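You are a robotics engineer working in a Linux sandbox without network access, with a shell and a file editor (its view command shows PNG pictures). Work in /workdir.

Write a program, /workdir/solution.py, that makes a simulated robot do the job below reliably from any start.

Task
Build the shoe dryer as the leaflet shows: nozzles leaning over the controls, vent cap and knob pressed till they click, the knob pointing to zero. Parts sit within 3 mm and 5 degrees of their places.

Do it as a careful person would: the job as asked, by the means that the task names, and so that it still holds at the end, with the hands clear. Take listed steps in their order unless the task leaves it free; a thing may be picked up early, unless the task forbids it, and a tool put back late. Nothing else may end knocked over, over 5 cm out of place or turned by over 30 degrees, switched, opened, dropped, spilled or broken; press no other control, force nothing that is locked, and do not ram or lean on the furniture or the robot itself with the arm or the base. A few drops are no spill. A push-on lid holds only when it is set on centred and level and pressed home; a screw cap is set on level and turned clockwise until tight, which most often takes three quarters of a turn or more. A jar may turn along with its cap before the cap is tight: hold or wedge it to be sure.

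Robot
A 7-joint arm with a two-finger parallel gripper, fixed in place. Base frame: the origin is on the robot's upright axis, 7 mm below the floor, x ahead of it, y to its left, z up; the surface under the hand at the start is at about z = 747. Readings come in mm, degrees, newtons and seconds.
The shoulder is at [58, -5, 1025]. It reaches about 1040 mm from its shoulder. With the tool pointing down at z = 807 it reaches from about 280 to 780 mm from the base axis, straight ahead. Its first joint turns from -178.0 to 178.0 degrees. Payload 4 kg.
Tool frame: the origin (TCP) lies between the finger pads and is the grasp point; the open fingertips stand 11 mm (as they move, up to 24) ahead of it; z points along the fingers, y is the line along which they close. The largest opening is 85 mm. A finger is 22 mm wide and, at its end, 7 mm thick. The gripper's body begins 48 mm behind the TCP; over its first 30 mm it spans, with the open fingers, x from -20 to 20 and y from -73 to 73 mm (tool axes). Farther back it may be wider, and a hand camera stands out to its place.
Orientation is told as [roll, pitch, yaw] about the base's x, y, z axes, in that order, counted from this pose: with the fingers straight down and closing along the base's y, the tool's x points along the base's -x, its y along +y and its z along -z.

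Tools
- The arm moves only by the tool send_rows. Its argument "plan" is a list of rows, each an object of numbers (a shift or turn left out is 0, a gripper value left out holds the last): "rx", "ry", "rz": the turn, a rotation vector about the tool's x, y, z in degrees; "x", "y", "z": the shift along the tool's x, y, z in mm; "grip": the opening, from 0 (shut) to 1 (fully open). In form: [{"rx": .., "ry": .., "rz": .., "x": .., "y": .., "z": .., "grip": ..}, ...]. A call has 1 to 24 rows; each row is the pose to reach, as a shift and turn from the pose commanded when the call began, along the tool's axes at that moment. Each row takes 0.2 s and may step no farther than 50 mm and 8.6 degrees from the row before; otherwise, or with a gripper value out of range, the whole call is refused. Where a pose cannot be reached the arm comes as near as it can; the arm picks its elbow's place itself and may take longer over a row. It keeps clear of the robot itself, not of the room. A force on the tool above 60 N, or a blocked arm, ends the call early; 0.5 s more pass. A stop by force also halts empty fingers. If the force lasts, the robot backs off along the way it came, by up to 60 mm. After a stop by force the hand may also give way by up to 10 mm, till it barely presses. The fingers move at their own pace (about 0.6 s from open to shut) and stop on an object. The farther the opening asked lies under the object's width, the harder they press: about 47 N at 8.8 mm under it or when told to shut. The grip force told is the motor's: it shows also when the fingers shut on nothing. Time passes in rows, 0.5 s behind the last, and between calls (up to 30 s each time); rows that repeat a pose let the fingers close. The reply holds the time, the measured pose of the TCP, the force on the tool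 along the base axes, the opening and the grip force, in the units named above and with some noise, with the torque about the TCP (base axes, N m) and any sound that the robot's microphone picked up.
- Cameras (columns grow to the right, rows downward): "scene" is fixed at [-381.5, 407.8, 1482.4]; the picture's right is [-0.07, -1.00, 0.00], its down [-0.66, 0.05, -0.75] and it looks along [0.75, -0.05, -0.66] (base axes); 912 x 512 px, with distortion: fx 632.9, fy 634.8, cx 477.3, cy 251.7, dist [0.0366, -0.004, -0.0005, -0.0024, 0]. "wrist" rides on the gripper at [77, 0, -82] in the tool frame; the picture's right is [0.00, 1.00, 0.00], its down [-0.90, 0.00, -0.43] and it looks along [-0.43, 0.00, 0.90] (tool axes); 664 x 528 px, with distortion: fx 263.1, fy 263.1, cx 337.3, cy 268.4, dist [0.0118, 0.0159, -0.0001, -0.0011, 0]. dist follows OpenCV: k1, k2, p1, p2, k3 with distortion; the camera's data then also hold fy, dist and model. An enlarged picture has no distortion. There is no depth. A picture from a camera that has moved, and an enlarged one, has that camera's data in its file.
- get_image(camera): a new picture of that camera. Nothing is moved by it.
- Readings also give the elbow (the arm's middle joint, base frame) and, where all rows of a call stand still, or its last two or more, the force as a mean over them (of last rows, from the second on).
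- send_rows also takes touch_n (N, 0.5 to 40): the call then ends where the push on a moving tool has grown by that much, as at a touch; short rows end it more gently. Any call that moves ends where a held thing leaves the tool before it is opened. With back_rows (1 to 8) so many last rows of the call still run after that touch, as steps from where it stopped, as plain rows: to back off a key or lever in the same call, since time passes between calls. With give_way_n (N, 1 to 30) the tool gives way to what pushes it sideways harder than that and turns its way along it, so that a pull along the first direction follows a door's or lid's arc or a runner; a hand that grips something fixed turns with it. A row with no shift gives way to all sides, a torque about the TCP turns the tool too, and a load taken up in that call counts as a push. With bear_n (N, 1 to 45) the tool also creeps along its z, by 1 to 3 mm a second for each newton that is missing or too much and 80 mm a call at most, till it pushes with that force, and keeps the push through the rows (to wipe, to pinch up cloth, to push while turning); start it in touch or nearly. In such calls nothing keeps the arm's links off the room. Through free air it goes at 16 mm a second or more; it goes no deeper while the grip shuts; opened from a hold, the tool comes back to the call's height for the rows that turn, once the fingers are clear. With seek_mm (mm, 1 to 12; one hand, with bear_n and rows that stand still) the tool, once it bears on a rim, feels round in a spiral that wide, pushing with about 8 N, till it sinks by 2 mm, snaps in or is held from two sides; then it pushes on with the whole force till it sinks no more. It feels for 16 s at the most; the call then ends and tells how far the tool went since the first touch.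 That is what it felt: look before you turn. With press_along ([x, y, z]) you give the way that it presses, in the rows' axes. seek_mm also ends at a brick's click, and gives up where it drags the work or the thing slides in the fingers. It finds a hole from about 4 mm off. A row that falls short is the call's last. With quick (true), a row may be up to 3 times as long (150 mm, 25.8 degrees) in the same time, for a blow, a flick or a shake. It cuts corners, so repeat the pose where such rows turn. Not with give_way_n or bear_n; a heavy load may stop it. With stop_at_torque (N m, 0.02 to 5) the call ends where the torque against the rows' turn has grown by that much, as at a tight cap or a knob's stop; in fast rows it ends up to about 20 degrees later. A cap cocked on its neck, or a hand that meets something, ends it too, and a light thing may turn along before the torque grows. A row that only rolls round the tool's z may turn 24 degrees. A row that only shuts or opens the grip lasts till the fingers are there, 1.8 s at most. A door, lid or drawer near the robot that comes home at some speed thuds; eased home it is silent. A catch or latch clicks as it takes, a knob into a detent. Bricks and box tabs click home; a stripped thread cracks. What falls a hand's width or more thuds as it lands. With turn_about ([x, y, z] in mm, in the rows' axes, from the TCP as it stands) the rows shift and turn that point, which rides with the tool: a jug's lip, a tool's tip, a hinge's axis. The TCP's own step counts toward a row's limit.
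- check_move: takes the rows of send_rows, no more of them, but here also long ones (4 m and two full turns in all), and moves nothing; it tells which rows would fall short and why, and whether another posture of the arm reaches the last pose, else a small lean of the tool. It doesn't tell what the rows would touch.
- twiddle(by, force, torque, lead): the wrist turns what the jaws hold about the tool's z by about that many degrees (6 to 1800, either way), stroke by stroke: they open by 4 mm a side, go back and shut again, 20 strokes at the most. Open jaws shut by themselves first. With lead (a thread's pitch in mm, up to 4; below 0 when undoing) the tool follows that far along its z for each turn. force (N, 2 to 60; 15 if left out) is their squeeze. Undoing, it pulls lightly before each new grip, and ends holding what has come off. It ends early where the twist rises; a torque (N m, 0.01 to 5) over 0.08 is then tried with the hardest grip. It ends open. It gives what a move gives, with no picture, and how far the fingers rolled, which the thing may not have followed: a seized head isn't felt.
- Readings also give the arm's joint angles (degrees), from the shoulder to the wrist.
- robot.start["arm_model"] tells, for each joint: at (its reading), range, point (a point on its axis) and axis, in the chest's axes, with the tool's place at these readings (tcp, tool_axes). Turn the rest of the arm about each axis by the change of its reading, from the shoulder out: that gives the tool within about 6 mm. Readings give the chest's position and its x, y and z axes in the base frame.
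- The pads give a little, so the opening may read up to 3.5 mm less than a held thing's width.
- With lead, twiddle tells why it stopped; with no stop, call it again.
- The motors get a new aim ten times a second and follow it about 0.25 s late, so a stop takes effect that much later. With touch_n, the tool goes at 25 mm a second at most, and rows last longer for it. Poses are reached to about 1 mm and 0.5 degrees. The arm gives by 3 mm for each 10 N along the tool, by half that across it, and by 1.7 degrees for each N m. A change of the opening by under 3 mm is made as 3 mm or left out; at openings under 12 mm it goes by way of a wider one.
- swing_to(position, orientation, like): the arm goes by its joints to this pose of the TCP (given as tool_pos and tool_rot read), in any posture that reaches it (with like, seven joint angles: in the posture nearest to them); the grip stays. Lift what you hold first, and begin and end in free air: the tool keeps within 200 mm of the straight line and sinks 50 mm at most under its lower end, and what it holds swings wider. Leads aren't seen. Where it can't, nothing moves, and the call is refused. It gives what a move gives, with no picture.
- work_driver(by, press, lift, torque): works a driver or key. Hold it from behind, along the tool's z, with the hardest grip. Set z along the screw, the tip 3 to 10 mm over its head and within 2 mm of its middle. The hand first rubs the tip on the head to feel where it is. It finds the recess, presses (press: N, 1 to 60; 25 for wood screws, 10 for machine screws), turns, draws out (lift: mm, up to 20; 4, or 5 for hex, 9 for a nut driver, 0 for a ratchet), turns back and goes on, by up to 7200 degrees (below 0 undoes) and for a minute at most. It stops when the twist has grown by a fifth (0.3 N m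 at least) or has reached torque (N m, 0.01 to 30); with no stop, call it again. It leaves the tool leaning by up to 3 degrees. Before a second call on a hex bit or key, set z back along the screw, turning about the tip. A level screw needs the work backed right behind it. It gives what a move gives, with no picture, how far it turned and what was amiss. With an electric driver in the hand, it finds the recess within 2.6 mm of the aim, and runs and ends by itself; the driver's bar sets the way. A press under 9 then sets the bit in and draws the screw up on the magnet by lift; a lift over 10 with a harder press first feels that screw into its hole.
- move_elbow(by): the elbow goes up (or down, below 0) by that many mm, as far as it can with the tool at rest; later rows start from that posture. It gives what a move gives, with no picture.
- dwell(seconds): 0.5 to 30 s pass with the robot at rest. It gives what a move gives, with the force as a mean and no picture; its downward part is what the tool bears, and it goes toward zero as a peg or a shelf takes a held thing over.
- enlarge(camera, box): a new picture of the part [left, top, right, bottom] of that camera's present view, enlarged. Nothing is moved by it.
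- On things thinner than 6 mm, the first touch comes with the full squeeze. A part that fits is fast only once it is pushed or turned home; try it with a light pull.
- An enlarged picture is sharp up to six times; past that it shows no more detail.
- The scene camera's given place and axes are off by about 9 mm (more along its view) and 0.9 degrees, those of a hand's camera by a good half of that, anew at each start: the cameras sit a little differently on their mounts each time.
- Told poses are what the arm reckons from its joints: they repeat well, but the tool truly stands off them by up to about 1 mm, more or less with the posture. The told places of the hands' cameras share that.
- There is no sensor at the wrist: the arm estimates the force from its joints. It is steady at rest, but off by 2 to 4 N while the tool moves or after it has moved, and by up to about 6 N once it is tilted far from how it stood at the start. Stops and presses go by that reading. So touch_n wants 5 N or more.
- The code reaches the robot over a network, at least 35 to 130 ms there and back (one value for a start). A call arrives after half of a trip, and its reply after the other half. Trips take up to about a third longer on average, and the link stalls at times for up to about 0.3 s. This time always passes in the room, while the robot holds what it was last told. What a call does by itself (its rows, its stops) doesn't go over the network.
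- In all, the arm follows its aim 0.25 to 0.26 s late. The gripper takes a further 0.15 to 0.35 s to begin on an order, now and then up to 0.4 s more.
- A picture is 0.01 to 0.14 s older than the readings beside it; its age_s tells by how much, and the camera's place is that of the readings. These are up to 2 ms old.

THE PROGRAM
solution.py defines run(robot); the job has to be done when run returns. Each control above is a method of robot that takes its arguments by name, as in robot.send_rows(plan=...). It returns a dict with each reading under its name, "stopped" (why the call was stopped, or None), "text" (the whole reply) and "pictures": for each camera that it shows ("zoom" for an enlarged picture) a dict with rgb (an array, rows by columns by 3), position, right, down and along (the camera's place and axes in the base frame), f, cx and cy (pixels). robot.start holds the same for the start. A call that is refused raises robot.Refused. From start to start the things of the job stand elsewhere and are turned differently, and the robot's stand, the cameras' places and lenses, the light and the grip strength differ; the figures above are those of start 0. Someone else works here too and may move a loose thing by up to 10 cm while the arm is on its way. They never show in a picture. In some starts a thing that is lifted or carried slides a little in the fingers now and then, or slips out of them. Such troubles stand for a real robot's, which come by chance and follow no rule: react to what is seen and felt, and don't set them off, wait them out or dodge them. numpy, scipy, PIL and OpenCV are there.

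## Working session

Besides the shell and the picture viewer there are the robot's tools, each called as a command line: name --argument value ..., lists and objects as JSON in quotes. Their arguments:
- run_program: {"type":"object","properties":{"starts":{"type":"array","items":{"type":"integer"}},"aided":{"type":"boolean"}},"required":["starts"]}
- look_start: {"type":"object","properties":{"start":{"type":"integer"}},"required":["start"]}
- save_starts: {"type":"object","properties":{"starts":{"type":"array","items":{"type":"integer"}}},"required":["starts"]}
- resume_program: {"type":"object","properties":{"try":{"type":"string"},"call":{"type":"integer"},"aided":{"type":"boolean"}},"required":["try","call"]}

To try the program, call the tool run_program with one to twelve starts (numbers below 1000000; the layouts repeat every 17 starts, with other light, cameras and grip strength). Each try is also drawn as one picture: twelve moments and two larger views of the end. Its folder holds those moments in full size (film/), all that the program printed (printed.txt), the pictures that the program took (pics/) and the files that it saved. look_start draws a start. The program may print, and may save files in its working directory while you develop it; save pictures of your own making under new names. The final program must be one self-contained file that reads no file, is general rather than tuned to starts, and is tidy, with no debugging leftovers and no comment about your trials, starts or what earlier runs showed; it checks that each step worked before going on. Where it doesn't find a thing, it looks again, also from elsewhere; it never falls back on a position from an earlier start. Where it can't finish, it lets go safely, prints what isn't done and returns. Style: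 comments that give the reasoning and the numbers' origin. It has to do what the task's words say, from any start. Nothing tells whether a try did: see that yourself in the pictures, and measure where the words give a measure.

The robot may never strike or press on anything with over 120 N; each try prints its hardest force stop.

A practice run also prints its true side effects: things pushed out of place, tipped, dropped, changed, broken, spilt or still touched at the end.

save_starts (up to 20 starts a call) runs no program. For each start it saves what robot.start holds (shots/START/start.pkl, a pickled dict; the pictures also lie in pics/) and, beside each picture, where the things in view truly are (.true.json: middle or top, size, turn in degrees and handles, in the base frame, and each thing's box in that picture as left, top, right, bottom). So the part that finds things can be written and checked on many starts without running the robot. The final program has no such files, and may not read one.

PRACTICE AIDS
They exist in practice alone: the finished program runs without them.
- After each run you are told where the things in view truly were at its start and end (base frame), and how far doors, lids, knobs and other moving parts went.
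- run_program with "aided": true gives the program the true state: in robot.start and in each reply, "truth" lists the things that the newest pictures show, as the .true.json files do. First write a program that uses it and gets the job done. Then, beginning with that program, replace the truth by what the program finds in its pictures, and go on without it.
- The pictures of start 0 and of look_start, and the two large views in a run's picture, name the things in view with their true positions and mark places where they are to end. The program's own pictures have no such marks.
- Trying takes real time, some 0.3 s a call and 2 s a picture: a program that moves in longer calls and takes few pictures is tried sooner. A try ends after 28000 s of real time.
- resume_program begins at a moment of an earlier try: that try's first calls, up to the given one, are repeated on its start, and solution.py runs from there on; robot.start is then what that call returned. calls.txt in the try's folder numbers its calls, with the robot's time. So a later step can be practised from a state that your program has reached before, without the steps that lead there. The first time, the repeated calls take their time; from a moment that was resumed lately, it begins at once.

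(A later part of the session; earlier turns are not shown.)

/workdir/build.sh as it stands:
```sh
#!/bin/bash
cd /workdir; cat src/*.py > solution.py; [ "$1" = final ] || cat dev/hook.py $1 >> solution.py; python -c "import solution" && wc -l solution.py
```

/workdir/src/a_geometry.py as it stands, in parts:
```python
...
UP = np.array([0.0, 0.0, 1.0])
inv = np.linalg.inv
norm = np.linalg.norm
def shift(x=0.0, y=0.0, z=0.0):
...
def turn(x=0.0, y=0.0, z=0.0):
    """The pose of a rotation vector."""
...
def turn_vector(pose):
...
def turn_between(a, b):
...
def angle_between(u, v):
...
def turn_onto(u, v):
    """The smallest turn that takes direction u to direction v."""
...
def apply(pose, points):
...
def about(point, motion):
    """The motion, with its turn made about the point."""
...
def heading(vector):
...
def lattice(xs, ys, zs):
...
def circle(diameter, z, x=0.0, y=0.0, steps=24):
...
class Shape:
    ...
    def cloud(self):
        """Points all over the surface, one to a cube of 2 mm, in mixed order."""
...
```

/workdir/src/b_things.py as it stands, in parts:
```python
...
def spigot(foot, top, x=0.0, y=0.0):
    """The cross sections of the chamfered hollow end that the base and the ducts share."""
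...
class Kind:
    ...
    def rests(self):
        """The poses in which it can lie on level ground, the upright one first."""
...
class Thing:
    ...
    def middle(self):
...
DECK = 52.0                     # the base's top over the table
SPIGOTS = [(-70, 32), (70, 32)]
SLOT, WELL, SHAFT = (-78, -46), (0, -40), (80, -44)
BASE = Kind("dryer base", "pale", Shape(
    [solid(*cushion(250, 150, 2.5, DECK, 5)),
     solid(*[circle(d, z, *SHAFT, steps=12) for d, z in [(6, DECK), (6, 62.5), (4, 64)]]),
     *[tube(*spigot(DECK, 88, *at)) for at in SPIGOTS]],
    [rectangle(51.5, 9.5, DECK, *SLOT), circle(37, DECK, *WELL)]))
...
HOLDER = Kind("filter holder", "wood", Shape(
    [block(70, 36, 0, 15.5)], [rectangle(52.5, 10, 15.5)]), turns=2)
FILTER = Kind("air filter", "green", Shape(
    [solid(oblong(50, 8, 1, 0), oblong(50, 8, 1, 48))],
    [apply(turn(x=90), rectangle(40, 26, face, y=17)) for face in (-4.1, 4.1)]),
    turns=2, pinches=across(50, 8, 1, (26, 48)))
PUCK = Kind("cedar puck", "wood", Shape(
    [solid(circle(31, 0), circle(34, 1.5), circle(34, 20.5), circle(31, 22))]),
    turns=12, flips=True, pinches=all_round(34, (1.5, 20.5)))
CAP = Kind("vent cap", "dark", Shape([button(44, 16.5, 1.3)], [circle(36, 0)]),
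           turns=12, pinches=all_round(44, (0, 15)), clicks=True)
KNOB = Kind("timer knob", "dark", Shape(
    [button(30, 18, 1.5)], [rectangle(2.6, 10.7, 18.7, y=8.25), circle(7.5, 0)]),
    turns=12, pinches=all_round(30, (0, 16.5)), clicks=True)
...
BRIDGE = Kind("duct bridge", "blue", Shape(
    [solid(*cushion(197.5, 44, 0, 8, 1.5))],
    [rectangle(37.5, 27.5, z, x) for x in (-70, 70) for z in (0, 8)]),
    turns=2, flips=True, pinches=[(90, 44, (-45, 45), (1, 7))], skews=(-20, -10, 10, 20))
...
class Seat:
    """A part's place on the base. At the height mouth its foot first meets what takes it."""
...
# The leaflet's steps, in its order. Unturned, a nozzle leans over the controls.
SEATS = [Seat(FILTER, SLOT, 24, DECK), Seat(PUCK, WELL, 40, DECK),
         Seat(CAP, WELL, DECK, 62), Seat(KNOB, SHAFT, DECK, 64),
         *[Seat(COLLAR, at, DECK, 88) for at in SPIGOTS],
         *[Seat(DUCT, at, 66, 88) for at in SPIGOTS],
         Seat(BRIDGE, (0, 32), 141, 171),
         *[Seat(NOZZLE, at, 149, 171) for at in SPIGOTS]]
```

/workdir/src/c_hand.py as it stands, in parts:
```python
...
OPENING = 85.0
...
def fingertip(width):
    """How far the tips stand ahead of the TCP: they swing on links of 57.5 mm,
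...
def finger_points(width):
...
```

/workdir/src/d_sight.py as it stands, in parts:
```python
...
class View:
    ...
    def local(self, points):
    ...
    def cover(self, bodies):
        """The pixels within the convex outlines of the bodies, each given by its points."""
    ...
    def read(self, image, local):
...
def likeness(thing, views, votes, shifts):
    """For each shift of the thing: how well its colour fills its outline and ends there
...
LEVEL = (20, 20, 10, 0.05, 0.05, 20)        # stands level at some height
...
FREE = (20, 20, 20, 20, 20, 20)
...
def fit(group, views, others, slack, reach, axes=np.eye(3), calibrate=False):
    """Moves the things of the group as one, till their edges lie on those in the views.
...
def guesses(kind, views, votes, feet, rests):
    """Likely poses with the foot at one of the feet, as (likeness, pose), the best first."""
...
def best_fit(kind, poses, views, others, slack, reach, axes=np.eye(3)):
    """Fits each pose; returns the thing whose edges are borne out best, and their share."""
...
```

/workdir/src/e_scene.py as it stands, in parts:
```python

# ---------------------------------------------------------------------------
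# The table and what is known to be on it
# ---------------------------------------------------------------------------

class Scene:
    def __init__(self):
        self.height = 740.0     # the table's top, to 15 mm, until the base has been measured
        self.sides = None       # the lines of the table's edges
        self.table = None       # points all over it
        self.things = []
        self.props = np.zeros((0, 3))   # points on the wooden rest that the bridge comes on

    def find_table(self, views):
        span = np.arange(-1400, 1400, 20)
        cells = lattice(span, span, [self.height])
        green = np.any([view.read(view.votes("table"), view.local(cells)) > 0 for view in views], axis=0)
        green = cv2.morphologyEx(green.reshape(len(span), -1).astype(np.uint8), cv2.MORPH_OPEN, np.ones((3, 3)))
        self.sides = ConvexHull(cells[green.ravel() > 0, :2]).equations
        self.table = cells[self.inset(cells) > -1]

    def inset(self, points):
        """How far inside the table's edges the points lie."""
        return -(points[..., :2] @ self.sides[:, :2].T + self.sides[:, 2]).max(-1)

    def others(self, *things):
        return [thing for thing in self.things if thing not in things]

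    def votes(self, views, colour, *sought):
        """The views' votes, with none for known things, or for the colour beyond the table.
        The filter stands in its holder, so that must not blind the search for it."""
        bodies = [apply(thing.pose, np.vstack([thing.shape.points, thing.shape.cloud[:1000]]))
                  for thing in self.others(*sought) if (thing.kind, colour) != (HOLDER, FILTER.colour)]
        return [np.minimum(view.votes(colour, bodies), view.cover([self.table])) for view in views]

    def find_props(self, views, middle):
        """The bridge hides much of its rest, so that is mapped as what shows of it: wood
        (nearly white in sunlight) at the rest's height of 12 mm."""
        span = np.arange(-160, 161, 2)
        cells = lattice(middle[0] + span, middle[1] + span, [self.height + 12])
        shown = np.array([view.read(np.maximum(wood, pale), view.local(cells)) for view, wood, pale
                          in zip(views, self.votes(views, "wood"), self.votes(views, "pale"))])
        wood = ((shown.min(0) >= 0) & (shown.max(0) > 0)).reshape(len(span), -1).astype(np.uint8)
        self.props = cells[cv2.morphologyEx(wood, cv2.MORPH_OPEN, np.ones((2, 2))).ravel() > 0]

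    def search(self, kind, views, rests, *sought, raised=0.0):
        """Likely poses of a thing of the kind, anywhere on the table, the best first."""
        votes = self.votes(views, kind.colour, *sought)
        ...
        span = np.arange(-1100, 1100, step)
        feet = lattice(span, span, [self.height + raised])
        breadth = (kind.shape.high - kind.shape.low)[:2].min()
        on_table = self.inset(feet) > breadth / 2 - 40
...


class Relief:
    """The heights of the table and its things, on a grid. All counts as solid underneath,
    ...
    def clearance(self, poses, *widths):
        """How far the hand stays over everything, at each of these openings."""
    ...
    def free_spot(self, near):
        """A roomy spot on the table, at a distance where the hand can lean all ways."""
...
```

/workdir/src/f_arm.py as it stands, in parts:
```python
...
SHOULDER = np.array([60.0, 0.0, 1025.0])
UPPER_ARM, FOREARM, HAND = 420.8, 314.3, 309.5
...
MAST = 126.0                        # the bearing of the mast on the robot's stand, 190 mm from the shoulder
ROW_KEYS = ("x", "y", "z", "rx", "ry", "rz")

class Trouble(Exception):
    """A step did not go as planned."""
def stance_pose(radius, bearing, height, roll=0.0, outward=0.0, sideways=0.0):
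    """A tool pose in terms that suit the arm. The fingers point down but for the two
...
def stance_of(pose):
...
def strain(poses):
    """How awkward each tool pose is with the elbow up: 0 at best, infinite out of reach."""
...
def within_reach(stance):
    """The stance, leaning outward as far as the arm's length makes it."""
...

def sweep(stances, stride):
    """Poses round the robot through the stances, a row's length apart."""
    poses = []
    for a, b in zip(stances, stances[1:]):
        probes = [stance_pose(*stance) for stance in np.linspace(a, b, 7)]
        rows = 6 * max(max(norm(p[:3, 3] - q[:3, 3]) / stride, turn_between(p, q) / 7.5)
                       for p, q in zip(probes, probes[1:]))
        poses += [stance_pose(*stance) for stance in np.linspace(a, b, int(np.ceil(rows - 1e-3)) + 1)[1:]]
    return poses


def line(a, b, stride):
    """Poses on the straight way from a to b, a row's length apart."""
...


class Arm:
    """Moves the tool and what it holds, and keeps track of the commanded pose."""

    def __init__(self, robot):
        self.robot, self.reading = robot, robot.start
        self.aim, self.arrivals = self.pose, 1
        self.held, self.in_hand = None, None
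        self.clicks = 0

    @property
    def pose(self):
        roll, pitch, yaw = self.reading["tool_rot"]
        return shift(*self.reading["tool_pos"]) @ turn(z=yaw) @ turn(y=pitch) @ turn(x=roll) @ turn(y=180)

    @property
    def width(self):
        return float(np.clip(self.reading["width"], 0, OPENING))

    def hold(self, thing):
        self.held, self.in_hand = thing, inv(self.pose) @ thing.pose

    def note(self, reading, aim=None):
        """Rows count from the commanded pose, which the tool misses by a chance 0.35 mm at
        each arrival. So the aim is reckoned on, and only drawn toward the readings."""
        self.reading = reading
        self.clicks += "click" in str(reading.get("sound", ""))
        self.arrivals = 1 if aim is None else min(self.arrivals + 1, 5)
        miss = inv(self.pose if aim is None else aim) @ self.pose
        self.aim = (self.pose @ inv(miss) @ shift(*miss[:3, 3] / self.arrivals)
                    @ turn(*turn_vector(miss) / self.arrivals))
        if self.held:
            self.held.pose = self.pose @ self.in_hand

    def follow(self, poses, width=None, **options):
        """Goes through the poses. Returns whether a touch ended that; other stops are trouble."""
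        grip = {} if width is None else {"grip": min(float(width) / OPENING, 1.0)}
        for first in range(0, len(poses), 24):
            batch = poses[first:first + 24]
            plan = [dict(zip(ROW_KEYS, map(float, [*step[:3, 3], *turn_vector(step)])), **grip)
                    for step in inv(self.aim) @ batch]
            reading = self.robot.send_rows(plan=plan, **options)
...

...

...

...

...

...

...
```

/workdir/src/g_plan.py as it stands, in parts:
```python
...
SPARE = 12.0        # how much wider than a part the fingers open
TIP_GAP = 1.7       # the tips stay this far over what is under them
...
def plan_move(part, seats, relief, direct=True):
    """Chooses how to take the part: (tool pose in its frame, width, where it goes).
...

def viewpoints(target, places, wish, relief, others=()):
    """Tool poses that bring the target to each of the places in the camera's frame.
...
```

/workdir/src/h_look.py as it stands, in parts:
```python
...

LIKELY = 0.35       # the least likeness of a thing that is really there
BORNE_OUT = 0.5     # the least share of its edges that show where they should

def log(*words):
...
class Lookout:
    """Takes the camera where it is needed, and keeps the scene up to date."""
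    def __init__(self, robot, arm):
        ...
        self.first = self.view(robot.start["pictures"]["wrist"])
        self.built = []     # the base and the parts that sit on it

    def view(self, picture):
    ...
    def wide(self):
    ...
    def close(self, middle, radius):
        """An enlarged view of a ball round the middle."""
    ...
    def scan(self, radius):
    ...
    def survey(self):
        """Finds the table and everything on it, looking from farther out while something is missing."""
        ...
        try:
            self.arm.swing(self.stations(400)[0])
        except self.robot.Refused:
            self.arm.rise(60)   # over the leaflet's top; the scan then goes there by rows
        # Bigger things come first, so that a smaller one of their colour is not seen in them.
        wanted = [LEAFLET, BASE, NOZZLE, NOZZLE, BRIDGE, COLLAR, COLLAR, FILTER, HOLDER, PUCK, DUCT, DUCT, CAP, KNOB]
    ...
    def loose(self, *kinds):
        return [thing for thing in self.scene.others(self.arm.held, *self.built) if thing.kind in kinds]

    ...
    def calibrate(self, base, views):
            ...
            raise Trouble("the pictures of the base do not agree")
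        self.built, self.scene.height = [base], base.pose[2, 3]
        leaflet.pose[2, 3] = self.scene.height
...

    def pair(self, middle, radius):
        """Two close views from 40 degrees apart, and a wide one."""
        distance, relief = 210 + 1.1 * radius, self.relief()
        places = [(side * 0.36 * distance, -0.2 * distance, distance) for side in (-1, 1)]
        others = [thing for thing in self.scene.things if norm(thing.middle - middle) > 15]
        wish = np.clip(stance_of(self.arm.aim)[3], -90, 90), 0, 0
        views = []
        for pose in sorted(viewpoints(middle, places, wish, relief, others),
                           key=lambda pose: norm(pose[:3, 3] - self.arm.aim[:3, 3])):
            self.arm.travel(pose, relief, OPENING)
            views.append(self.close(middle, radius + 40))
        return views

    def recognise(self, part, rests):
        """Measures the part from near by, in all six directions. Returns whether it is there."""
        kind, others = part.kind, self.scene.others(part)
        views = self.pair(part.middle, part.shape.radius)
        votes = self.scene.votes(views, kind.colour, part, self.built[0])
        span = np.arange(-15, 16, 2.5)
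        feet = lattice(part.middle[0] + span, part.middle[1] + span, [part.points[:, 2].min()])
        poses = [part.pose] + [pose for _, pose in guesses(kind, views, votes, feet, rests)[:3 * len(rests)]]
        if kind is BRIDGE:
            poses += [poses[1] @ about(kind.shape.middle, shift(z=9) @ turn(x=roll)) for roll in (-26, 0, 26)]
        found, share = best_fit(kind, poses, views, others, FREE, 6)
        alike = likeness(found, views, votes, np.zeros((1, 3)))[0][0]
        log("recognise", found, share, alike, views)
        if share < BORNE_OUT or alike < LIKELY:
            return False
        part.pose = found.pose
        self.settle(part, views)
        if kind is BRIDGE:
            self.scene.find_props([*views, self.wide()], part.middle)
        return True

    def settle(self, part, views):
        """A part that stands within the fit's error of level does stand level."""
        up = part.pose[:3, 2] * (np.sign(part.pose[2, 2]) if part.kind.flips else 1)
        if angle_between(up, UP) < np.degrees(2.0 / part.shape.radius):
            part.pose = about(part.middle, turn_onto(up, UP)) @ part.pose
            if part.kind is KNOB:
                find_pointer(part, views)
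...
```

```bash
cd /workdir && python - <<'E'
import re
def sub(p, a, b, new):
    s=open(p).read(); i=s.index(a); j=s.index(b,i) if b else len(s)
    open(p,'w').write(s[:i]+new+s[j:])
def rep(p,a,b):
    s=open(p).read(); assert a in s,(p,a); open(p,'w').write(s.replace(a,b))

rep('src/b_things.py','Seat(FILTER, SLOT, 24, DECK)','Seat(FILTER, SLOT, 22, DECK)')

sub('src/f_arm.py','def sweep(','def line(','''def sweep(stances, stride):
    """The way round the robot through the stances, as stances a row's length apart."""
    way = []
    for a, b in zip(stances, stances[1:]):
        probes = [stance_pose(*stance) for stance in np.linspace(a, b, 7)]
        rows = 6 * max(max(norm(p[:3, 3] - q[:3, 3]) / stride, turn_between(p, q) / 7.5)
                       for p, q in zip(probes, probes[1:]))
        way += list(np.linspace(a, b, int(np.ceil(rows - 0.01)) + 1)[1:])
    return way


''')
sub('src/f_arm.py','class Arm:',None,'''class Arm:
    """Moves the tool and what it holds, and keeps track of the commanded pose."""

    def __init__(self, robot):
        self.robot, self.reading = robot, robot.start
        self.aim, self.arrivals = self.pose, 1
        self.held, self.in_hand = None, None
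        self.snaps = 0

    @property
    def pose(self):
        roll, pitch, yaw = self.reading["tool_rot"]
        return shift(*self.reading["tool_pos"]) @ turn(z=yaw) @ turn(y=pitch) @ turn(x=roll) @ turn(y=180)

    @property
    def width(self):
        return float(np.clip(self.reading["width"], 0, OPENING))

    def hold(self, thing):
        self.held, self.in_hand = thing, inv(self.pose) @ thing.pose

    def note(self, reading):
        self.reading = reading
        self.snaps += any(sound in str(reading.get("heard")) for sound in ("snap", "click"))
        if self.held:
            self.held.pose = self.pose @ self.in_hand

    def reckon(self, aim):
        """Rows count from the commanded pose, which the tool misses by a chance 0.35 mm at
        each arrival. So the aim is reckoned on, and only drawn toward the readings."""
        miss = inv(aim) @ self.pose
        self.arrivals = 1 if norm(miss[:3, 3]) > 1.8 else min(self.arrivals + 1, 5)
        self.aim = aim @ shift(*miss[:3, 3] / self.arrivals) @ turn(*turn_vector(miss) / self.arrivals)

    def follow(self, poses, width=None, **options):
        """Goes through the poses. Returns whether it ended in touch; other stops are trouble."""
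        grip = {} if width is None else {"grip": min(float(width) / OPENING, 1.0)}
        for first in range(0, len(poses), 24):
            batch = poses[first:first + 24]
            plan = [dict(zip(ROW_KEYS, map(float, [*step[:3, 3], *turn_vector(step)])), **grip)
                    for step in inv(self.aim) @ batch]
            self.note(self.robot.send_rows(plan=plan, **options))
            stopped = self.reading["stopped"] or ""
            if not stopped and "bear_n" not in options and norm((self.pose - batch[-1])[:3, 3]) < 7:
                self.reckon(batch[-1])
                continue
            self.aim, self.arrivals = self.pose, 0
            if self.held and "left the tool" in stopped:
                name, self.held = self.held.kind.name, None
                raise Trouble(f"the {name} slipped out of the fingers")
            if options:
                return True
            raise Trouble(f"the arm did not get there ({stopped or 'out of reach'})")
        return False

    def move(self, pose, stride=20.0, **options):
        return self.follow(line(self.aim, pose, stride), **options)

    def rise(self, height, stride=10.0):
        self.move(shift(z=height) @ self.aim, stride)

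    def lower(self, depth, force=TOUCH, stride=2.0):
        """Goes down till it pushes with the force, or is deeper than the arm's give explains."""
        return self.move(shift(z=-depth - GIVE * force - 5) @ self.aim, stride, touch_n=force)

    def seek(self):
        """Feels round in a spiral for the way in."""
        self.follow([self.aim] * 5, bear_n=10, seek_mm=4, press_along=(-UP @ self.aim[:3, :3]).tolist())

    def grip(self, width):
        self.note(self.robot.send_rows(plan=[{"grip": min(float(width) / OPENING, 1.0)}]))

    def travel(self, pose, relief, width=None):
        """Goes round to the pose, over everything on the way.

        The empty hand keeps 120 mm up, which clears any loose part, also one moved unseen.
        A part is carried low and slowly, and not out over the table's edge.
        """
        widths = (self.width, self.width if width is None else width)
        load = apply(self.in_hand, self.held.shape.cloud[:400]) if self.held else finger_points(0)
        level, stride = (30, 24) if self.held else (120, 45)
        start, end = stance_of(self.aim), stance_of(pose)
        start[3] += 360 * round((self.reading["joint angles"][6] - start[3]) / 360)
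        ways = []
        for bow in (0, 80, 160):    # toward the robot, to pass the leaflet
            way = np.array([start, *sweep([start, (start + end) / 2 - [bow, 0, 0, 0, 0, 0], end], 20)])
            for _ in range(2):
                poses = np.array([stance_pose(*stance) for stance in way])
                points = np.array([apply(pose, load) for pose in poses])
                need = way[:, 2] + np.max([
                    np.zeros(len(way)), relief.scene.height + level - points[..., 2].min(1),
                    16 - relief.clearance(poses, *widths), 10 - relief.gap(poses, load, relief.wide)], axis=0)
                # Once up and once down, a row early and late, because the arm cuts corners.
                need = np.max([np.r_[need[1:], 0], need, np.r_[0, need[:-1]]], axis=0)
                way[:, 2] = np.minimum(np.maximum.accumulate(need), np.maximum.accumulate(need[::-1])[::-1])
                way = np.array([within_reach(stance) for stance in way])
            overhang = max(60 - relief.scene.inset(points.mean(1)).min(), 0) if self.held else 0
            ways.append((way[:, 2].max() + 0.4 * bow + 5 * overhang, way))
        way = min(ways, key=lambda option: option[0])[1]
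        self.follow([stance_pose(*stance) for stance in sweep([start, *way, end], stride)], width)
        # The elbow wanders sideways on long ways; reach and room are planned for it on top.
        side = np.cross(UP, apply(self.pose, [0, 0, -HAND]) - SHOULDER)
        if not self.held and abs((self.reading["elbow"] - SHOULDER) @ side) > 120 * norm(side):
            self.note(self.robot.move_elbow(by=300))
            self.reckon(self.aim)
''')
rep('src/f_arm.py','ROW_KEYS = (','''GIVE = 0.3                          # mm for each newton along the tool
TOUCH = 7.0                         # N; the force reading wanders by up to 4 N while the tool moves
ROW_KEYS = (''')

sub('src/e_scene.py','    def others(self','    def find_props','''    def others(self, *things):
        return [thing for thing in self.things if thing not in things]

    def over_base(self, points):
        if not self.built:
            return np.zeros(np.shape(points)[:-1], bool)
        return (np.abs(apply(inv(self.built[0].pose), points)) < BASE.shape.high)[..., :2].all(-1)

    def votes(self, views, colour, *sought):
        """The views' votes, with none for known things, or for the colour beyond the table.
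        The filter stands in its holder, so that must not blind the search for it."""
        bodies = [apply(thing.pose, np.vstack([thing.shape.points, thing.shape.cloud[:1000]]))
                  for thing in self.others(*sought) if (thing.kind, colour) != (HOLDER, FILTER.colour)]
        bodies += [apply(base.pose, spigot(DECK, 88, *at)) for base in self.built[:1] for at in SPIGOTS]
        table = np.vstack([self.table, self.table + 220 * UP])
        return [np.minimum(view.votes(colour, bodies), view.cover([table if sought else self.table])) for view in views]

''')
rep('src/e_scene.py','''        self.things = []
''','''        self.things = []
        self.built = []         # of these, the base and the parts that sit on it
''')
rep('src/e_scene.py','*sought, raised=0.0):','*sought):')
rep('src/e_scene.py','anywhere on the table, the best','anywhere on the table or the base, the best')
rep('src/e_scene.py','''[self.height + raised])
''','''[self.height])
        if kind is not BASE:
            feet[self.over_base(feet), 2] += DECK
''')

p='src/h_look.py'
rep(p,"        self.built = []     # the base and the parts that sit on it\n","")
rep(p,"LIKELY = 0.35 ","LIKELY = 0.22 ")
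rep(p,"BORNE_OUT = 0.5 ","BORNE_OUT = 0.55")
sub(p,"        try:\n            self.arm.swing","        # Bigger things","")
rep(p,"*self.built)","*self.scene.built)")
rep(p,"self.built, self.scene.height =","self.scene.built, self.scene.height =")
sub(p,"    def pair(self",None,'''    def pair(self, middle, radius):
        """Two close views, from 40 degrees apart."""
        distance, relief = 210 + 1.1 * radius, self.relief()
        places = [(side * 0.36 * distance, -0.2 * distance, distance) for side in (-1, 1)]
        others = [thing for thing in self.scene.things if norm((thing.middle - middle)[:2]) > 25]
        wish = np.clip(stance_of(self.arm.aim)[3], -90, 90), 0, 0
        views = []
        for pose in sorted(viewpoints(middle, places, wish, relief, others),
                           key=lambda pose: norm(pose[:3, 3] - self.arm.aim[:3, 3])):
            self.arm.travel(pose, relief, OPENING)
            views.append(self.close(middle, radius + 50))
        return views

    def check_base(self, views):
        """Measures the base in the same views as a part on it, so that the camera's errors cancel."""
        built = self.scene.built
        before = built[0].middle
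        poses = [thing.pose for thing in built]
        met, sought = fit(built, views, self.scene.others(*built), (3, 3, 1, 0.02, 0.02, 0.3), 3)
        log("base", built[0], met / sought, built[0].middle - before)
        if met > BORNE_OUT * sought:
            return
        found = self.spot(BASE, self.scan(400), sought=built)
        for thing, pose in zip(built, poses):
            thing.pose = found.pose @ inv(poses[0]) @ pose if found else pose
        raise Trouble("the base had to be found anew")

    def recognise(self, part, hints=()):
        """Measures the part from near by, in all six directions. Returns whether it is there."""
        kind, scene = part.kind, self.scene
        views = self.pair(part.middle, part.shape.radius)
        if scene.over_base(part.middle):
            self.check_base(views)
        votes = scene.votes(views, kind.colour, part, scene.built[0])
        span = np.arange(-15, 16, 2.5)
        feet = lattice(part.middle[0] + span, part.middle[1] + span, [part.points[:, 2].min()])
        poses = [pose for _, pose in guesses(kind, views, votes, feet, kind.rests[:1])[:3]]
        if kind is BRIDGE:      # it may lie askew on its rest
            poses += [poses[0] @ about(kind.shape.middle, shift(z=9) @ turn(x=roll)) for roll in (-26, 0, 26)]
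        poses += [part.pose, *hints]
        for thorough in (False, True):
            if thorough:
                poses += tumbled_guesses(kind, views, votes)
            found, share = best_fit(kind, poses, views, scene.others(part), FREE, 6)
            alike = likeness(found, views, votes, np.zeros((1, 3)))[0][0]
            log("recognise", found, share, alike, thorough, views)
            if share > 0.78 and alike > LIKELY:
                break
        if share < BORNE_OUT or alike < LIKELY:
            return False
        part.pose = found.pose
        self.settle(part, views)
        if kind is BRIDGE and not scene.over_base(part.middle):
            scene.find_props([*views, self.wide()], part.middle)
        return True

    def settle(self, part, views):
        """A part that stands within the fit's error of level does stand level."""
        up = part.pose[:3, 2] * np.sign(part.pose[2, 2])
        if angle_between(up, UP) < np.degrees(4.0 / part.shape.radius):
            part.pose = about(part.middle, turn_onto(up, UP)) @ part.pose
            if part.kind is KNOB:
                find_pointer(part, views)
            fit([part], views, self.scene.others(part), LEVEL, 2)

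    def examine(self, part, hints=()):
        """Measures the part; if it is not where it was, looks round, and then all along the table."""
        if self.recognise(part, hints):
            return
        last_seen = part.pose
        for radius in (None, 400, 500):
            views = self.scan(radius) if radius else [self.wide()]
            found = self.scene.search(part.kind, views, part.kind.rests, part, self.scene.built[0])
            tried = []
            for score, pose in found:
                if score > LIKELY and len(tried) < 3 and all(norm(pose[:3, 3] - at) > 50 for at in tried):
                    tried.append(pose[:3, 3])
                    part.pose = pose
                    log("candidate", part, score, views)
                    if self.recognise(part):
                        return
        part.pose = last_seen
        raise Trouble(f"the {part.kind.name} is nowhere to be seen")

    def glance(self, part):
        """Brings those of the part's neighbours up to date that are no longer where they were."""
        views = [self.wide()]
        for thing in self.loose(*{seat.kind for seat in SEATS}):
            if thing is not part and norm(thing.middle - part.middle) < 300:
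                votes = self.scene.votes(views, thing.kind.colour, thing)
                (alike,), (seen,) = likeness(thing, views, votes, np.zeros((1, 3)))
                if seen > 0.6 and alike < LIKELY / 2:
                    log("glance: gone", thing, alike, seen, views)
                    self.examine(thing)

    def measure_held(self, view):
        """Finds the part in the fingers, where it may have slid or turned between the pads."""
        part, tool = self.arm.held, self.arm.pose
        pads = [0, 0, fingertip(self.arm.width) - 8]
        slides = [shift(x, 0, z) @ about(pads, turn(y=angle)) for x, z, angle in [
            (0, 0, 0), (0, 6, 0), (0, 12, 0), (-6, 0, 0), (6, 0, 0), (0, 3, -12), (0, 3, 12)]]
        found, share = best_fit(part.kind, [tool @ slide @ self.arm.in_hand for slide in slides], [view],
                                self.scene.others(part), (4, 3, 4, 1, 4, 2), 4, tool[:3, :3])
        log("in hand", found, share, (found.middle - part.middle) @ tool[:3, :3], turn_vector(found.pose @ inv(part.pose)) @ tool[:3, :3], [view])
        if share < BORNE_OUT:
            raise Trouble(f"the {part.kind.name} has shifted too far in the fingers")
        part.pose = found.pose
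        self.arm.hold(part)


def tumbled_guesses(kind, views, votes):
    """Likely poses of a thing that may lie any way up, round where the views' rays
    through the biggest patch of its colour meet."""
    squares, origins = [], []
    for view, vote in zip(views, votes):
        mask = cv2.morphologyEx((vote > 0).astype(np.uint8), cv2.MORPH_OPEN, np.ones((7, 7)))
        count, _, stats, centres = cv2.connectedComponentsWithStats(mask)
        if count < 2:
            return []
        centre = centres[1 + np.argmax(stats[1:, cv2.CC_STAT_AREA])]
        ray = view.pose[:3, :3] @ np.r_[(centre - view.centre) / view.focus, 1]
        squares.append(np.eye(3) - np.outer(ray, ray) / (ray @ ray))
        origins.append(squares[-1] @ view.pose[:3, 3])
    span = np.arange(-12, 13, 6)
    middles = np.linalg.solve(sum(squares), sum(origins)) + lattice(span, span, span)
    leans = [turn(x=tilt) @ turn(z=side) @ shift(*-kind.shape.middle)
             for tilt in np.linspace(0, 180, 9) for side in range(0, 360, 30)]
    return [pose for _, pose in guesses(kind, views, votes, middles, leans)[:30]]


def find_pointer(knob, views):
    """Turns the knob's pose to its white pointer: the brightest spot on a circle on its top."""
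    ring = circle(17, 18.5, steps=120)
    light = sum(view.read(view.tone, view.local(apply(knob.pose, ring))).sum(1) for view in views)
    light = sum(np.roll(light, k) for k in range(-2, 3))
    knob.pose = knob.pose @ turn(z=heading(ring[np.argmax(light)]) - 90)
''')
open('src/i_job.py','w').write('''

# ---------------------------------------------------------------------------
# The job
# ---------------------------------------------------------------------------

class Builder:
    def __init__(self, robot):
        self.robot, self.arm = robot, Arm(robot)
        self.look = Lookout(robot, self.arm)
        self.scene = self.look.scene

    @property
    def base(self):
        return self.scene.built[0]

    def take(self, part, grip, width):
        """Picks the part up, after a last look from just over it."""
        arm, name = self.arm, part.kind.name
        back = fingertip(width) - apply(inv(grip), part.shape.points)[:, 2].min() + 18
        arm.travel(part.pose @ grip @ shift(z=-back), self.look.relief(), width + SPARE)
        view = self.look.close(part.middle, part.shape.radius + 30)
        found, share = best_fit(part.kind, [part.pose], [view], self.scene.others(part), (3, 3, 0.5, 0.1, 0.1, 2), 3)
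        log("pregrasp", found, share, found.middle - part.middle, [view])
        if share < BORNE_OUT or norm(found.middle - part.middle) > 4:
            raise Trouble(f"the {name} is no longer where it was")
        part.pose = found.pose
        if arm.move(part.pose @ grip, 4, touch_n=TOUCH) and norm((arm.pose - part.pose @ grip)[:3, 3]) > 2.5:
            raise Trouble(f"the fingers met something on their way to the {name}")
        arm.grip(0)
        log("gripped", arm.width, width, arm.reading["gripper_force"])
        if abs(arm.width - width) > 4:
            arm.grip(max(arm.width, width) + SPARE)
            raise Trouble(f"the fingers did not close on the {name}")
        arm.hold(part)
        arm.rise(25, stride=6)

    def let_go(self):
        arm, part = self.arm, self.arm.held
        arm.held = None
        arm.grip(arm.width + SPARE)
        tips = apply(arm.pose, finger_points(round(arm.width)))[:, 2].min()
        arm.rise(max(part.points[:, 2].max() - tips, 0) + 10)

    def set_down(self, goal):
        self.arm.travel(shift(z=25) @ goal @ inv(self.arm.in_hand), self.look.relief())
        self.arm.lower(35)
        self.let_go()

    def insert(self, part, seat, goal):
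        """Brings the held part over its seat, lines both up in one picture, and lowers it by feel."""
        arm, on_base = self.arm, inv(self.base.pose) @ goal

        def tool(height):
            return shift(z=height) @ self.base.pose @ on_base @ inv(arm.in_hand)

        def gap():
            return arm.pose[2, 3] - tool(0)[2, 3]

        for attempt in range(4):
            arm.travel(tool(seat.depth + 20), self.look.relief())
            view = self.look.close(part.middle - 10 * UP, part.shape.radius + 50)
            self.look.check_base([view, self.look.wide()])
            self.look.measure_held(view)
            arm.move(tool(seat.depth + 8), 4, touch_n=TOUCH)
            arm.move(tool(-7), 2, touch_n=TOUCH)
            log("down", gap(), seat.depth, arm.reading["ft_force"], arm.reading.get("heard"))
            if attempt and gap() > seat.depth - 4:
                arm.seek()
                log("seek", gap(), (arm.pose - tool(0))[:3, 3], arm.reading["stopped"])
            if gap() < seat.depth - 4:
                # It is in; a tight seat takes more force, but at over 20 N the part would slide in the pads.
                if gap() > 2.5:
                    arm.lower(gap(), force=18)
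                    log("pushed", gap(), arm.reading["ft_force"], arm.reading.get("heard"))
                return self.let_go()
        raise Trouble(f"the {part.kind.name} does not go in")

    def press(self, part, gap):
        """Presses the part home with the shut fingertips; harder, if a catch does not click."""
        arm, relief, snaps = self.arm, self.look.relief(), self.arm.snaps
        top = apply(part.pose, part.shape.middle + [0, 0, np.sign(part.pose[2, 2]) * part.shape.middle[2]])
        arm.travel(shift(z=15) @ poke(top, stance_of(arm.aim)[3], Relief(self.scene, part)), relief, 0)
        if not arm.lower(15):
            raise Trouble(f"the {part.kind.name} is not under the fingertips")
        z = arm.pose[2, 3]
        # A catch takes up to 45 N. Stops come 0.25 s late, so longer rows press about 10 N harder.
        for force, stride in [(25, 1.0), (40, 1.0), (40, 2.5)]:
            arm.lower(gap, force, stride)
            log("press", force, stride, arm.pose[2, 3] - z, arm.reading["ft_force"], arm.reading.get("heard"), (arm.reading["stopped"] or "")[:70])
            if arm.snaps > snaps or not part.kind.clicks and z - arm.pose[2, 3] > gap - 1.5:
                break
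        arm.rise(20)

    def recover(self):
        """Gets the hand empty and clear."""
        self.arm.rise(40)
        part = self.arm.held
        if part:
            foot = np.r_[part.middle[:2], part.points[:, 2].min()]
            self.set_down(shift(*self.look.relief().free_spot(foot) - foot) @ part.pose)

    def install(self, part, seat):
        """Looks at the part and does what it needs next, till it is seen to sit in its place."""
        kind, snaps, hints, presses = part.kind, self.arm.snaps, [], 0
        for _ in range(12):
            try:
                self.look.examine(part, hints)
                goal = min(seat.poses(self.base), key=lambda pose: turn_between(pose, part.pose))
                *off, gap = part.middle - apply(goal, kind.shape.middle)
                *tilt, twist = turn_vector(part.pose @ inv(goal))
                entered = norm(off) < 4 and gap < seat.depth - 4 and norm(tilt) < 10
                straight = norm(tilt) < 4.5 and abs(twist) < (2.5 if kind is KNOB else 20)
                if entered:
                    log("check", part, np.r_[off, gap], np.r_[tilt, twist])
                if entered and (self.arm.snaps > snaps or presses > 1 if kind.clicks else straight and gap < 2):
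                    return
                if entered and straight and kind in (FILTER, PUCK, CAP, KNOB, BRIDGE) and presses < 2:
                    self.press(part, max(gap, 0))
                    presses += 1
                    continue
                self.look.glance(part)
                # A knob's pointer can only be read while it stands upright.
                grip, width, goal, last = plan_move(part, seat.poses(self.base), Relief(self.scene, part),
                                                    direct=kind is not KNOB or part.pose[2, 2] > 0.999)
                log("plan", part, width, last, stance_of(part.pose @ grip), stance_of(goal @ grip), apply(grip, [0, 0, fingertip(width)]))
                hints, presses = [], 0
                self.take(part, grip, width)
                if last:
                    self.insert(part, seat, goal)
                else:
                    self.set_down(goal)
                hints = [goal]
            except (Trouble, self.robot.Refused) as trouble:
                log("TROUBLE", trouble)
                print(f"Trying again: {trouble}.")
                self.recover()
        raise Trouble(f"the {kind.name} could not be fitted")


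def run(robot):
    builder = Builder(robot)
    builder.look.survey()
    for seat in SEATS:
        place = seat.poses(builder.base)[0][:3, 3]
        part = min(builder.look.loose(seat.kind), key=lambda thing: norm(thing.middle - place))
        builder.install(part, seat)
        builder.scene.built.append(part)
''')
E
cat dev/mod.py dev/t3.py; ./build.sh
```

```text
import glob,pickle,json,time,sys
from PIL import Image
def load_src(upto='z'):
    g={}
    for f in sorted(glob.glob('/workdir/src/*.py')):
        if f.split('/')[-1][0]<=upto: exec(compile(open(f).read(),f,'exec'),g)
    return g
G=load_src();globals().update({k:v for k,v in G.items() if not k.startswith('__')})
KINDS={k.name:k for k in G.values() if isinstance(k,Kind)}
def load(path):
    d=json.load(open(path[:-4]+'.json'));d['rgb']=np.array(Image.open(path).convert('RGB'));return d
def true_thing(t):
    k=KINDS[t['name']];R=turn(z=t['yaw']);c=np.array(t['centre'])-apply(R,k.shape.middle);c[2]=t['foot_top_z'][0]
    return Thing(k,shift(*c)@R)
def wview(pic,eye,width=85):
    v=View(pic,eye);v.fingers=apply(v.told@inv(CAMERA),finger_triangles(width));return v
def draw(v,things,others=(),fingers=False,r=8):
    im=v.rgb.copy()
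    if fingers:
        m=v.votes('table',[])==0;im[m]=im[m]*.7+np.array([0,60,70])
    for t in things:
        p,n=edge_points(t,v,[*things,*others])
        for q in v.pixels(p): cv2.circle(im,tuple(int(x) for x in np.round(q*8)),r,(255,0,255),-1,cv2.LINE_AA,3)
    return im
def sheet(ims,cols=3,sc=1.,out='/workdir/pics/m.png'):
    ims=[cv2.resize(i,None,fx=sc,fy=sc,interpolation=cv2.INTER_AREA) for i in ims]
    while len(ims)%cols: ims.append(ims[0]*0)
    Image.fromarray(np.vstack([np.hstack(ims[i:i+cols]) for i in range(0,len(ims),cols)])).save(out)
PAL=dict(table=(40,90,40),green=(0,255,0),blue=(0,0,255),wood=(200,160,90),orange=(255,80,0),pale=(255,255,255),dark=(0,0,0))
def classes(v):
    im=v.rgb*0
    for k,c in PAL.items(): im[v.colours[k]]=c
    im[v.colours['pale']&v.colours['dark']]=(150,150,150)
    return im
from mod import *
ims=[]
for s in map(int,sys.argv[1:]):
    d=pickle.load(open(f'/workdir/runs/006_start{s}/views.pkl','rb'));P=d['start']['pictures']
    eye=Eye(P['wrist']);V=[wview(P['wrist'],eye)]+[wview(v['pic'],eye) for v in d['views']]
    T={}
    for t in d['start']['truth']+[t for v in d['views'] for t in v['truth']]: T[(t['name'],*t['centre'])]=t
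    sc=Scene();sc.find_table([View(P['scene'],Eye(P['scene'])),V[0]]);c=sc.table;r=norm(c[:,:2],axis=1);a=heading(c[(r<750)].T);print('\n==',s,np.percentile(a,[0,3,97,100]).round())
    sc.find_table([View(P['scene'],Eye(P['scene']))]+V)
    for k in (LEAFLET,BASE,NOZZLE,NOZZLE,BRIDGE,COLLAR,COLLAR,FILTER,HOLDER,PUCK,REST,DUCT,DUCT,CAP,KNOB):
        t0=time.time();g=sc.search(k,V+[View(P['scene'],Eye(P['scene']))]*(k is LEAFLET),k.rests[:1]);t1=time.time()
        if not g: print(k.name,'none');continue
        th,sup=best_fit(k,[p@turn(z=a) for x,p in g[:8] if x>g[0][0]-.15 for a in ((0,180) if k is BASE else (0,))],V,sc.things,LEVEL if k in(BASE,FILTER,LEAFLET) else FREE if k is BRIDGE else STANDING,30 if k in(BASE,LEAFLET) else 8)
        if k is BASE:
            fit([th],V,[],LEVEL,25,calibrate=True);z=[t for t in T.values() if t['name']==k.name][0]['foot_top_z'][0];dz=z-th.pose[2,3];th.pose[2,3]=z;sc.things[0].pose[2,3]+=dz;eye.error=eye.error@shift(*V[1].told[2,:3]*dz);m=fit([th],V,[],(9,9,.01,.05,.05,9),10,calibrate=True);sc.height=th.pose[2,3];print(' cal',round(m[0]/m[1],2),eye.error[:3,3].round(1),turn_vector(eye.error).round(2))
        sc.things.append(th)
        nxt=[x for x,p in g if norm(p[:3,3]-g[0][1][:3,3])>2*k.shape.radius]
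        tt=[t for t in T.values() if t['name']==k.name];e=''
        if tt:
            t=min(tt,key=lambda t:norm(t['centre']-th.middle));e=(th.middle-t['centre']).round(),round(wrap((heading(th.pose[:,0])-t['yaw'])*k.turns)/k.turns)
        print(f'{k.name.split()[-1]} {g[0][0]:.2f}/{nxt[0] if nxt else 0:.2f} s{sup:.2f}',*(e if e and k is not LEAFLET and (norm(e[0])>3 or k.turns<3 and abs(e[1])>5) else ''),end='| ')
    ims+=[draw(V[2],sc.things,fingers=True,r=5)]
sheet([i[:330] for i in ims],3,.7)
1501 solution.py
```

```bash
cd /workdir && cat > dev/ed.py <<'E'
def sub(p, a, b, new):
    s=open(p).read(); i=s.index(a); j=s.index(b,i) if b else len(s)
    open(p,'w').write(s[:i]+new+s[j:])
def rep(p,a,b):
    s=open(p).read(); assert s.count(a)==1,(p,a,s.count(a)); open(p,'w').write(s.replace(a,b))
A,B,C,D,S,F,G,H,I=['/workdir/src/'+n+'.py' for n in 'a_geometry b_things c_hand d_sight e_scene f_arm g_plan h_look i_job'.split()]
E
PYTHONPATH=dev python - <<'E'
from ed import *
rep(S,"        table = np.vstack([self.table, self.table + 220 * UP])\n","")
rep(S,"table if sought else self.table","self.table")
rep(G,"def viewpoints(",'''def poke(point, roll, relief):
    """A pose with the shut fingertips on the point, as upright and as near to the roll as can be."""
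    attitudes = lattice(roll + np.arange(-180, 181, 15), range(0, 31, 5), [0])
    reach = (point - SHOULDER)[:2]
    poses = np.array([stance_pose(norm(reach), heading(reach), point[2], *attitude) @ shift(z=-fingertip(0))
                      for attitude in attitudes])
    cost = strain(shift(z=20) @ poses) + np.abs(attitudes - [roll, 0, 0]) @ [0.01, 0.2, 0]
    cost[relief.clearance(poses, 0) < TIP_GAP] = np.inf
    if np.isinf(cost.min()):
        raise Trouble("the hand has no room to press")
    return poses[np.argmin(cost)]


def viewpoints(''')
E
cat > dev/rep.py <<'E'
"""short report of a run: rep.py RUN [pattern]"""
import glob,sys,re
pat=sys.argv[2] if len(sys.argv)>2 else 'TROUBLE|CRASH|seek|pushed|glance|REFUSED|end real'
w=int(sys.argv[3]) if len(sys.argv)>3 else 170
for f in sorted(glob.glob(f'/workdir/runs/{sys.argv[1]}*/log.txt')):
    print('==',f.split('/')[-2])
    for l in open(f):
        if re.search(pat,l):
            l=re.sub(r' j3=\S+ j7=[-\d]+','',l.rstrip())
            if len(sys.argv)<5: l=re.sub(r'@\[.*?\] yaw\S+','',l)
            print(l[:w] if 'CRASH' not in l else l[:20]+l[-500:])
E
./build.sh
```

```text
1513 solution.py
```

run_program --starts '[16,8,2,0]' --aided true

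```text
start 16: the program ran to its end; ended at 503 s after 280 calls; force stops 0; side effects: none; picture: runs/010_start16/film.png
truly, at the start (base frame, mm): dryer base middle [364.0, 398.0, 793.0], turned -33.0 degrees; drip collar middle [133.0, 483.0, 756.0], turned 80.0 degrees; air duct middle [198.0, 618.0, 801.0], turned 45.0 degrees; nozzle middle [86.0, 719.0, 785.0], turned -79.0 degrees; drip collar middle [642.0, 394.0, 756.0], turned 73.0 degrees; air duct middle [546.0, 153.0, 801.0], turned -88.0 degrees; nozzle middle [711.0, 177.0, 785.0], turned 180.0 degrees; duct bridge middle [303.0, 266.0, 765.0], turned -38.0 degrees; air filter middle [121.0, 593.0, 777.0], turned -36.0 degrees; cedar puck middle [626.0, 217.0, 760.0], turned -108.0 degrees; vent cap middle [478.0, 204.0, 757.0], turned -53.0 degrees; timer knob middle [-27.0, 557.0, 758.0], turned 90.0 degrees; leaflet middle [487.0, 691.0, 882.0], turned -36.0 degrees
truly, at the end (base frame, mm): dryer base middle [365.0, 398.0, 793.0], turned -33.0 degrees; drip collar middle [324.0, 464.0, 808.0], turned -33.0 degrees; air duct middle [324.0, 464.0, 867.0], turned -33.0 degrees; nozzle middle [319.0, 456.0, 934.0], turned -33.0 degrees; drip collar middle [441.0, 387.0, 808.0], turned 147.0 degrees; air duct middle [441.0, 387.0, 867.0], turned -33.0 degrees; nozzle middle [436.0, 379.0, 934.0], turned -33.0 degrees; duct bridge middle [382.0, 425.0, 894.0], turned -33.0 degrees; air filter middle [273.0, 402.0, 795.0], turned -33.0 degrees; vent cap middle [343.0, 365.0, 809.0], turned 60.0 degrees; timer knob middle [407.0, 318.0, 811.0], turned -34.0 degrees; leaflet middle [487.0, 691.0, 882.0], turned -36.0 degrees
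Trying again: the arm did not get there (out of reach).
Trying again: the drip collar is no longer where it was.

start 8: the program ran to its end; ended at 433 s after 241 calls; force stops 0; side effects: none; picture: runs/010_start8/film.png
truly, at the start (base frame, mm): dryer base middle [410.0, 464.0, 793.0], turned -38.0 degrees; drip collar middle [206.0, 565.0, 756.0], turned 133.0 degrees; air duct middle [255.0, 694.0, 802.0], turned -117.0 degrees; nozzle middle [22.0, 521.0, 785.0], turned -135.0 degrees; drip collar middle [576.0, 353.0, 756.0], turned -177.0 degrees; air duct middle [656.0, 324.0, 802.0], turned 25.0 degrees; nozzle middle [598.0, 208.0, 785.0], turned 156.0 degrees; duct bridge middle [318.0, 343.0, 765.0], turned -32.0 degrees; air filter middle [124.0, 636.0, 777.0], turned -32.0 degrees; cedar puck middle [619.0, 426.0, 760.0], turned 151.0 degrees; vent cap middle [677.0, 158.0, 758.0], turned 72.0 degrees; timer knob middle [44.0, 649.0, 758.0], turned -37.0 degrees
truly, at the end (base frame, mm): dryer base middle [410.0, 464.0, 793.0], turned -38.0 degrees; drip collar middle [374.0, 533.0, 808.0], turned 142.0 degrees; air duct middle [374.0, 532.0, 868.0], turned -38.0 degrees; nozzle middle [22.0, 521.0, 785.0], turned -135.0 degrees; drip collar middle [485.0, 446.0, 808.0], turned 142.0 degrees; air duct middle [485.0, 446.0, 868.0], turned -37.0 degrees; nozzle middle [598.0, 208.0, 785.0], turned 156.0 degrees; duct bridge middle [429.0, 489.0, 894.0], turned 143.0 degrees; air filter middle [320.0, 475.0, 795.0], turned -38.0 degrees; vent cap middle [385.0, 432.0, 810.0], turned 170.0 degrees; timer knob middle [446.0, 380.0, 811.0], turned -37.0 degrees
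Trying again: the arm did not get there (out of reach).
Trying again: the arm did not get there (out of reach).
Trying again: the arm did not get there (out of reach).
n self.follow(line(self.aim, pose, stride), **options)
           ~~~~~~~~~~~^^^^^^^^^^^^^^^^^^^^^^^^^^^^^^^^^^^^^^^^^
  File "solution.py", line 906, in follow
    raise Trouble(f"the arm did not get there ({stopped or 'out of reach'})")
<run_path>.Trouble: the arm did not get there (out of reach)

start 2: the program ran to its end; ended at 233 s after 134 calls; force stops 0; side effects: none; picture: runs/010_start2/film.png
truly, at the start (base frame, mm): dryer base middle [421.0, 431.0, 779.0], turned -48.0 degrees; drip collar middle [264.0, 820.0, 742.0], turned -120.0 degrees; air duct middle [202.0, 460.0, 787.0], turned -57.0 degrees; nozzle middle [312.0, 592.0, 771.0], turned 27.0 degrees; drip collar middle [670.0, 120.0, 742.0], turned -98.0 degrees; air duct middle [545.0, 183.0, 787.0], turned 47.0 degrees; nozzle middle [618.0, 364.0, 771.0], turned 149.0 degrees; duct bridge middle [330.0, 342.0, 751.0], turned -46.0 degrees; air filter middle [222.0, 645.0, 763.0], turned -49.0 degrees; cedar puck middle [615.0, 247.0, 746.0], turned -134.0 degrees; vent cap middle [429.0, 188.0, 743.0], turned -151.0 degrees; timer knob middle [486.0, 599.0, 744.0], turned 108.0 degrees
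truly, at the end (base frame, mm): dryer base middle [421.0, 431.0, 779.0], turned -48.0 degrees; drip collar middle [264.0, 820.0, 742.0], turned -120.0 degrees; air duct middle [202.0, 460.0, 787.0], turned -57.0 degrees; nozzle middle [312.0, 592.0, 771.0], turned 27.0 degrees; drip collar middle [670.0, 120.0, 742.0], turned -98.0 degrees; air duct middle [545.0, 183.0, 787.0], turned 47.0 degrees; nozzle middle [618.0, 364.0, 771.0], turned 149.0 degrees; duct bridge middle [330.0, 342.0, 751.0], turned -46.0 degrees; air filter middle [335.0, 459.0, 783.0], turned -48.0 degrees; vent cap middle [392.0, 404.0, 795.0], turned -108.0 degrees; timer knob middle [442.0, 342.0, 797.0], turned -51.0 degrees; leaflet middle [665.0, 637.0, 868.0], turned -56.0 degrees
Trying again: the cedar puck is no longer where it was.
Trying again: the arm did not get there (out of reach).
Trying again: the arm did not get there (out of reach).
n self.follow(line(self.aim, pose, stride), **options)
           ~~~~~~~~~~~^^^^^^^^^^^^^^^^^^^^^^^^^^^^^^^^^^^^^^^^^
  File "solution.py", line 906, in follow
    raise Trouble(f"the arm did not get there ({stopped or 'out of reach'})")
<run_path>.Trouble: the arm did not get there (out of reach)

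start 0: the program ran to its end; ended at 655 s after 338 calls; force stops 0; side effects: none; picture: runs/010_start0/film.png
truly, at the start (base frame, mm): dryer base middle [430.0, 354.0, 791.0], turned -59.0 degrees; drip collar middle [231.0, 406.0, 754.0], turned 169.0 degrees; air duct middle [235.0, 613.0, 799.0], turned -160.0 degrees; nozzle middle [75.0, 610.0, 783.0], turned -35.0 degrees; drip collar middle [590.0, 391.0, 754.0], turned 97.0 degrees; air duct middle [665.0, 286.0, 799.0], turned 66.0 degrees; nozzle middle [603.0, 29.0, 783.0], turned -98.0 degrees; duct bridge middle [341.0, 215.0, 759.0], turned -56.0 degrees; air filter middle [268.0, 641.0, 775.0], turned -56.0 degrees; cedar puck middle [694.0, 122.0, 758.0], turned -15.0 degrees; vent cap middle [603.0, 219.0, 755.0], turned -139.0 degrees; timer knob middle [454.0, 618.0, 756.0], turned -88.0 degrees
truly, at the end (base frame, mm): dryer base middle [430.0, 354.0, 791.0], turned -59.0 degrees; drip collar middle [493.0, 311.0, 806.0], turned 121.0 degrees; air duct middle [422.0, 431.0, 865.0], turned 121.0 degrees; nozzle middle [414.0, 426.0, 931.0], turned -59.0 degrees; drip collar middle [422.0, 431.0, 806.0], turned 121.0 degrees; air duct middle [493.0, 310.0, 865.0], turned 121.0 degrees; nozzle middle [637.0, 300.0, 769.0], turned 55.0 degrees; duct bridge middle [458.0, 371.0, 891.0], turned 121.0 degrees; air filter middle [351.0, 398.0, 793.0], turned -59.0 degrees; vent cap middle [395.0, 334.0, 807.0], turned -63.0 degrees; timer knob middle [433.0, 263.0, 808.0], turned -57.0 degrees; leaflet middle [738.0, 528.0, 879.0], turned -46.0 degrees
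Trying again: the arm did not get there (out of reach).
Trying again: the nozzle slipped out of the fingers.
Trying again: the hand has no room to take the nozzle.
Trying again: the hand has no room to take the nozzle.
Trying again: the hand has no room to take the nozzle.
Trying again: the hand has no room to take the nozzle.
Trying again: the hand has no room to take the nozzle.
Trying again: the hand has no room to take the nozzle.
Trying again: the hand has no room to take the nozzle.
Trying again: the hand has no room to take the nozzle.
Trying again: the hand has no room to take the nozzle.
Trying again: the hand has no room to take the nozzle.
Trying again: the hand has no room to take the nozzle.
un(_Rec(robot))
         ~~~~^^^^^^^^^^^^^
  File "solution.py", line 1458, in run
    builder.install(part, seat)
    ~~~~~~~~~~~~~~~^^^^^^^^^^^^
  File "solution.py", line 1449, in install
    raise Trouble(f"the {kind.name} could not be fitted")
<run_path>.Trouble: the nozzle could not be fitted
```

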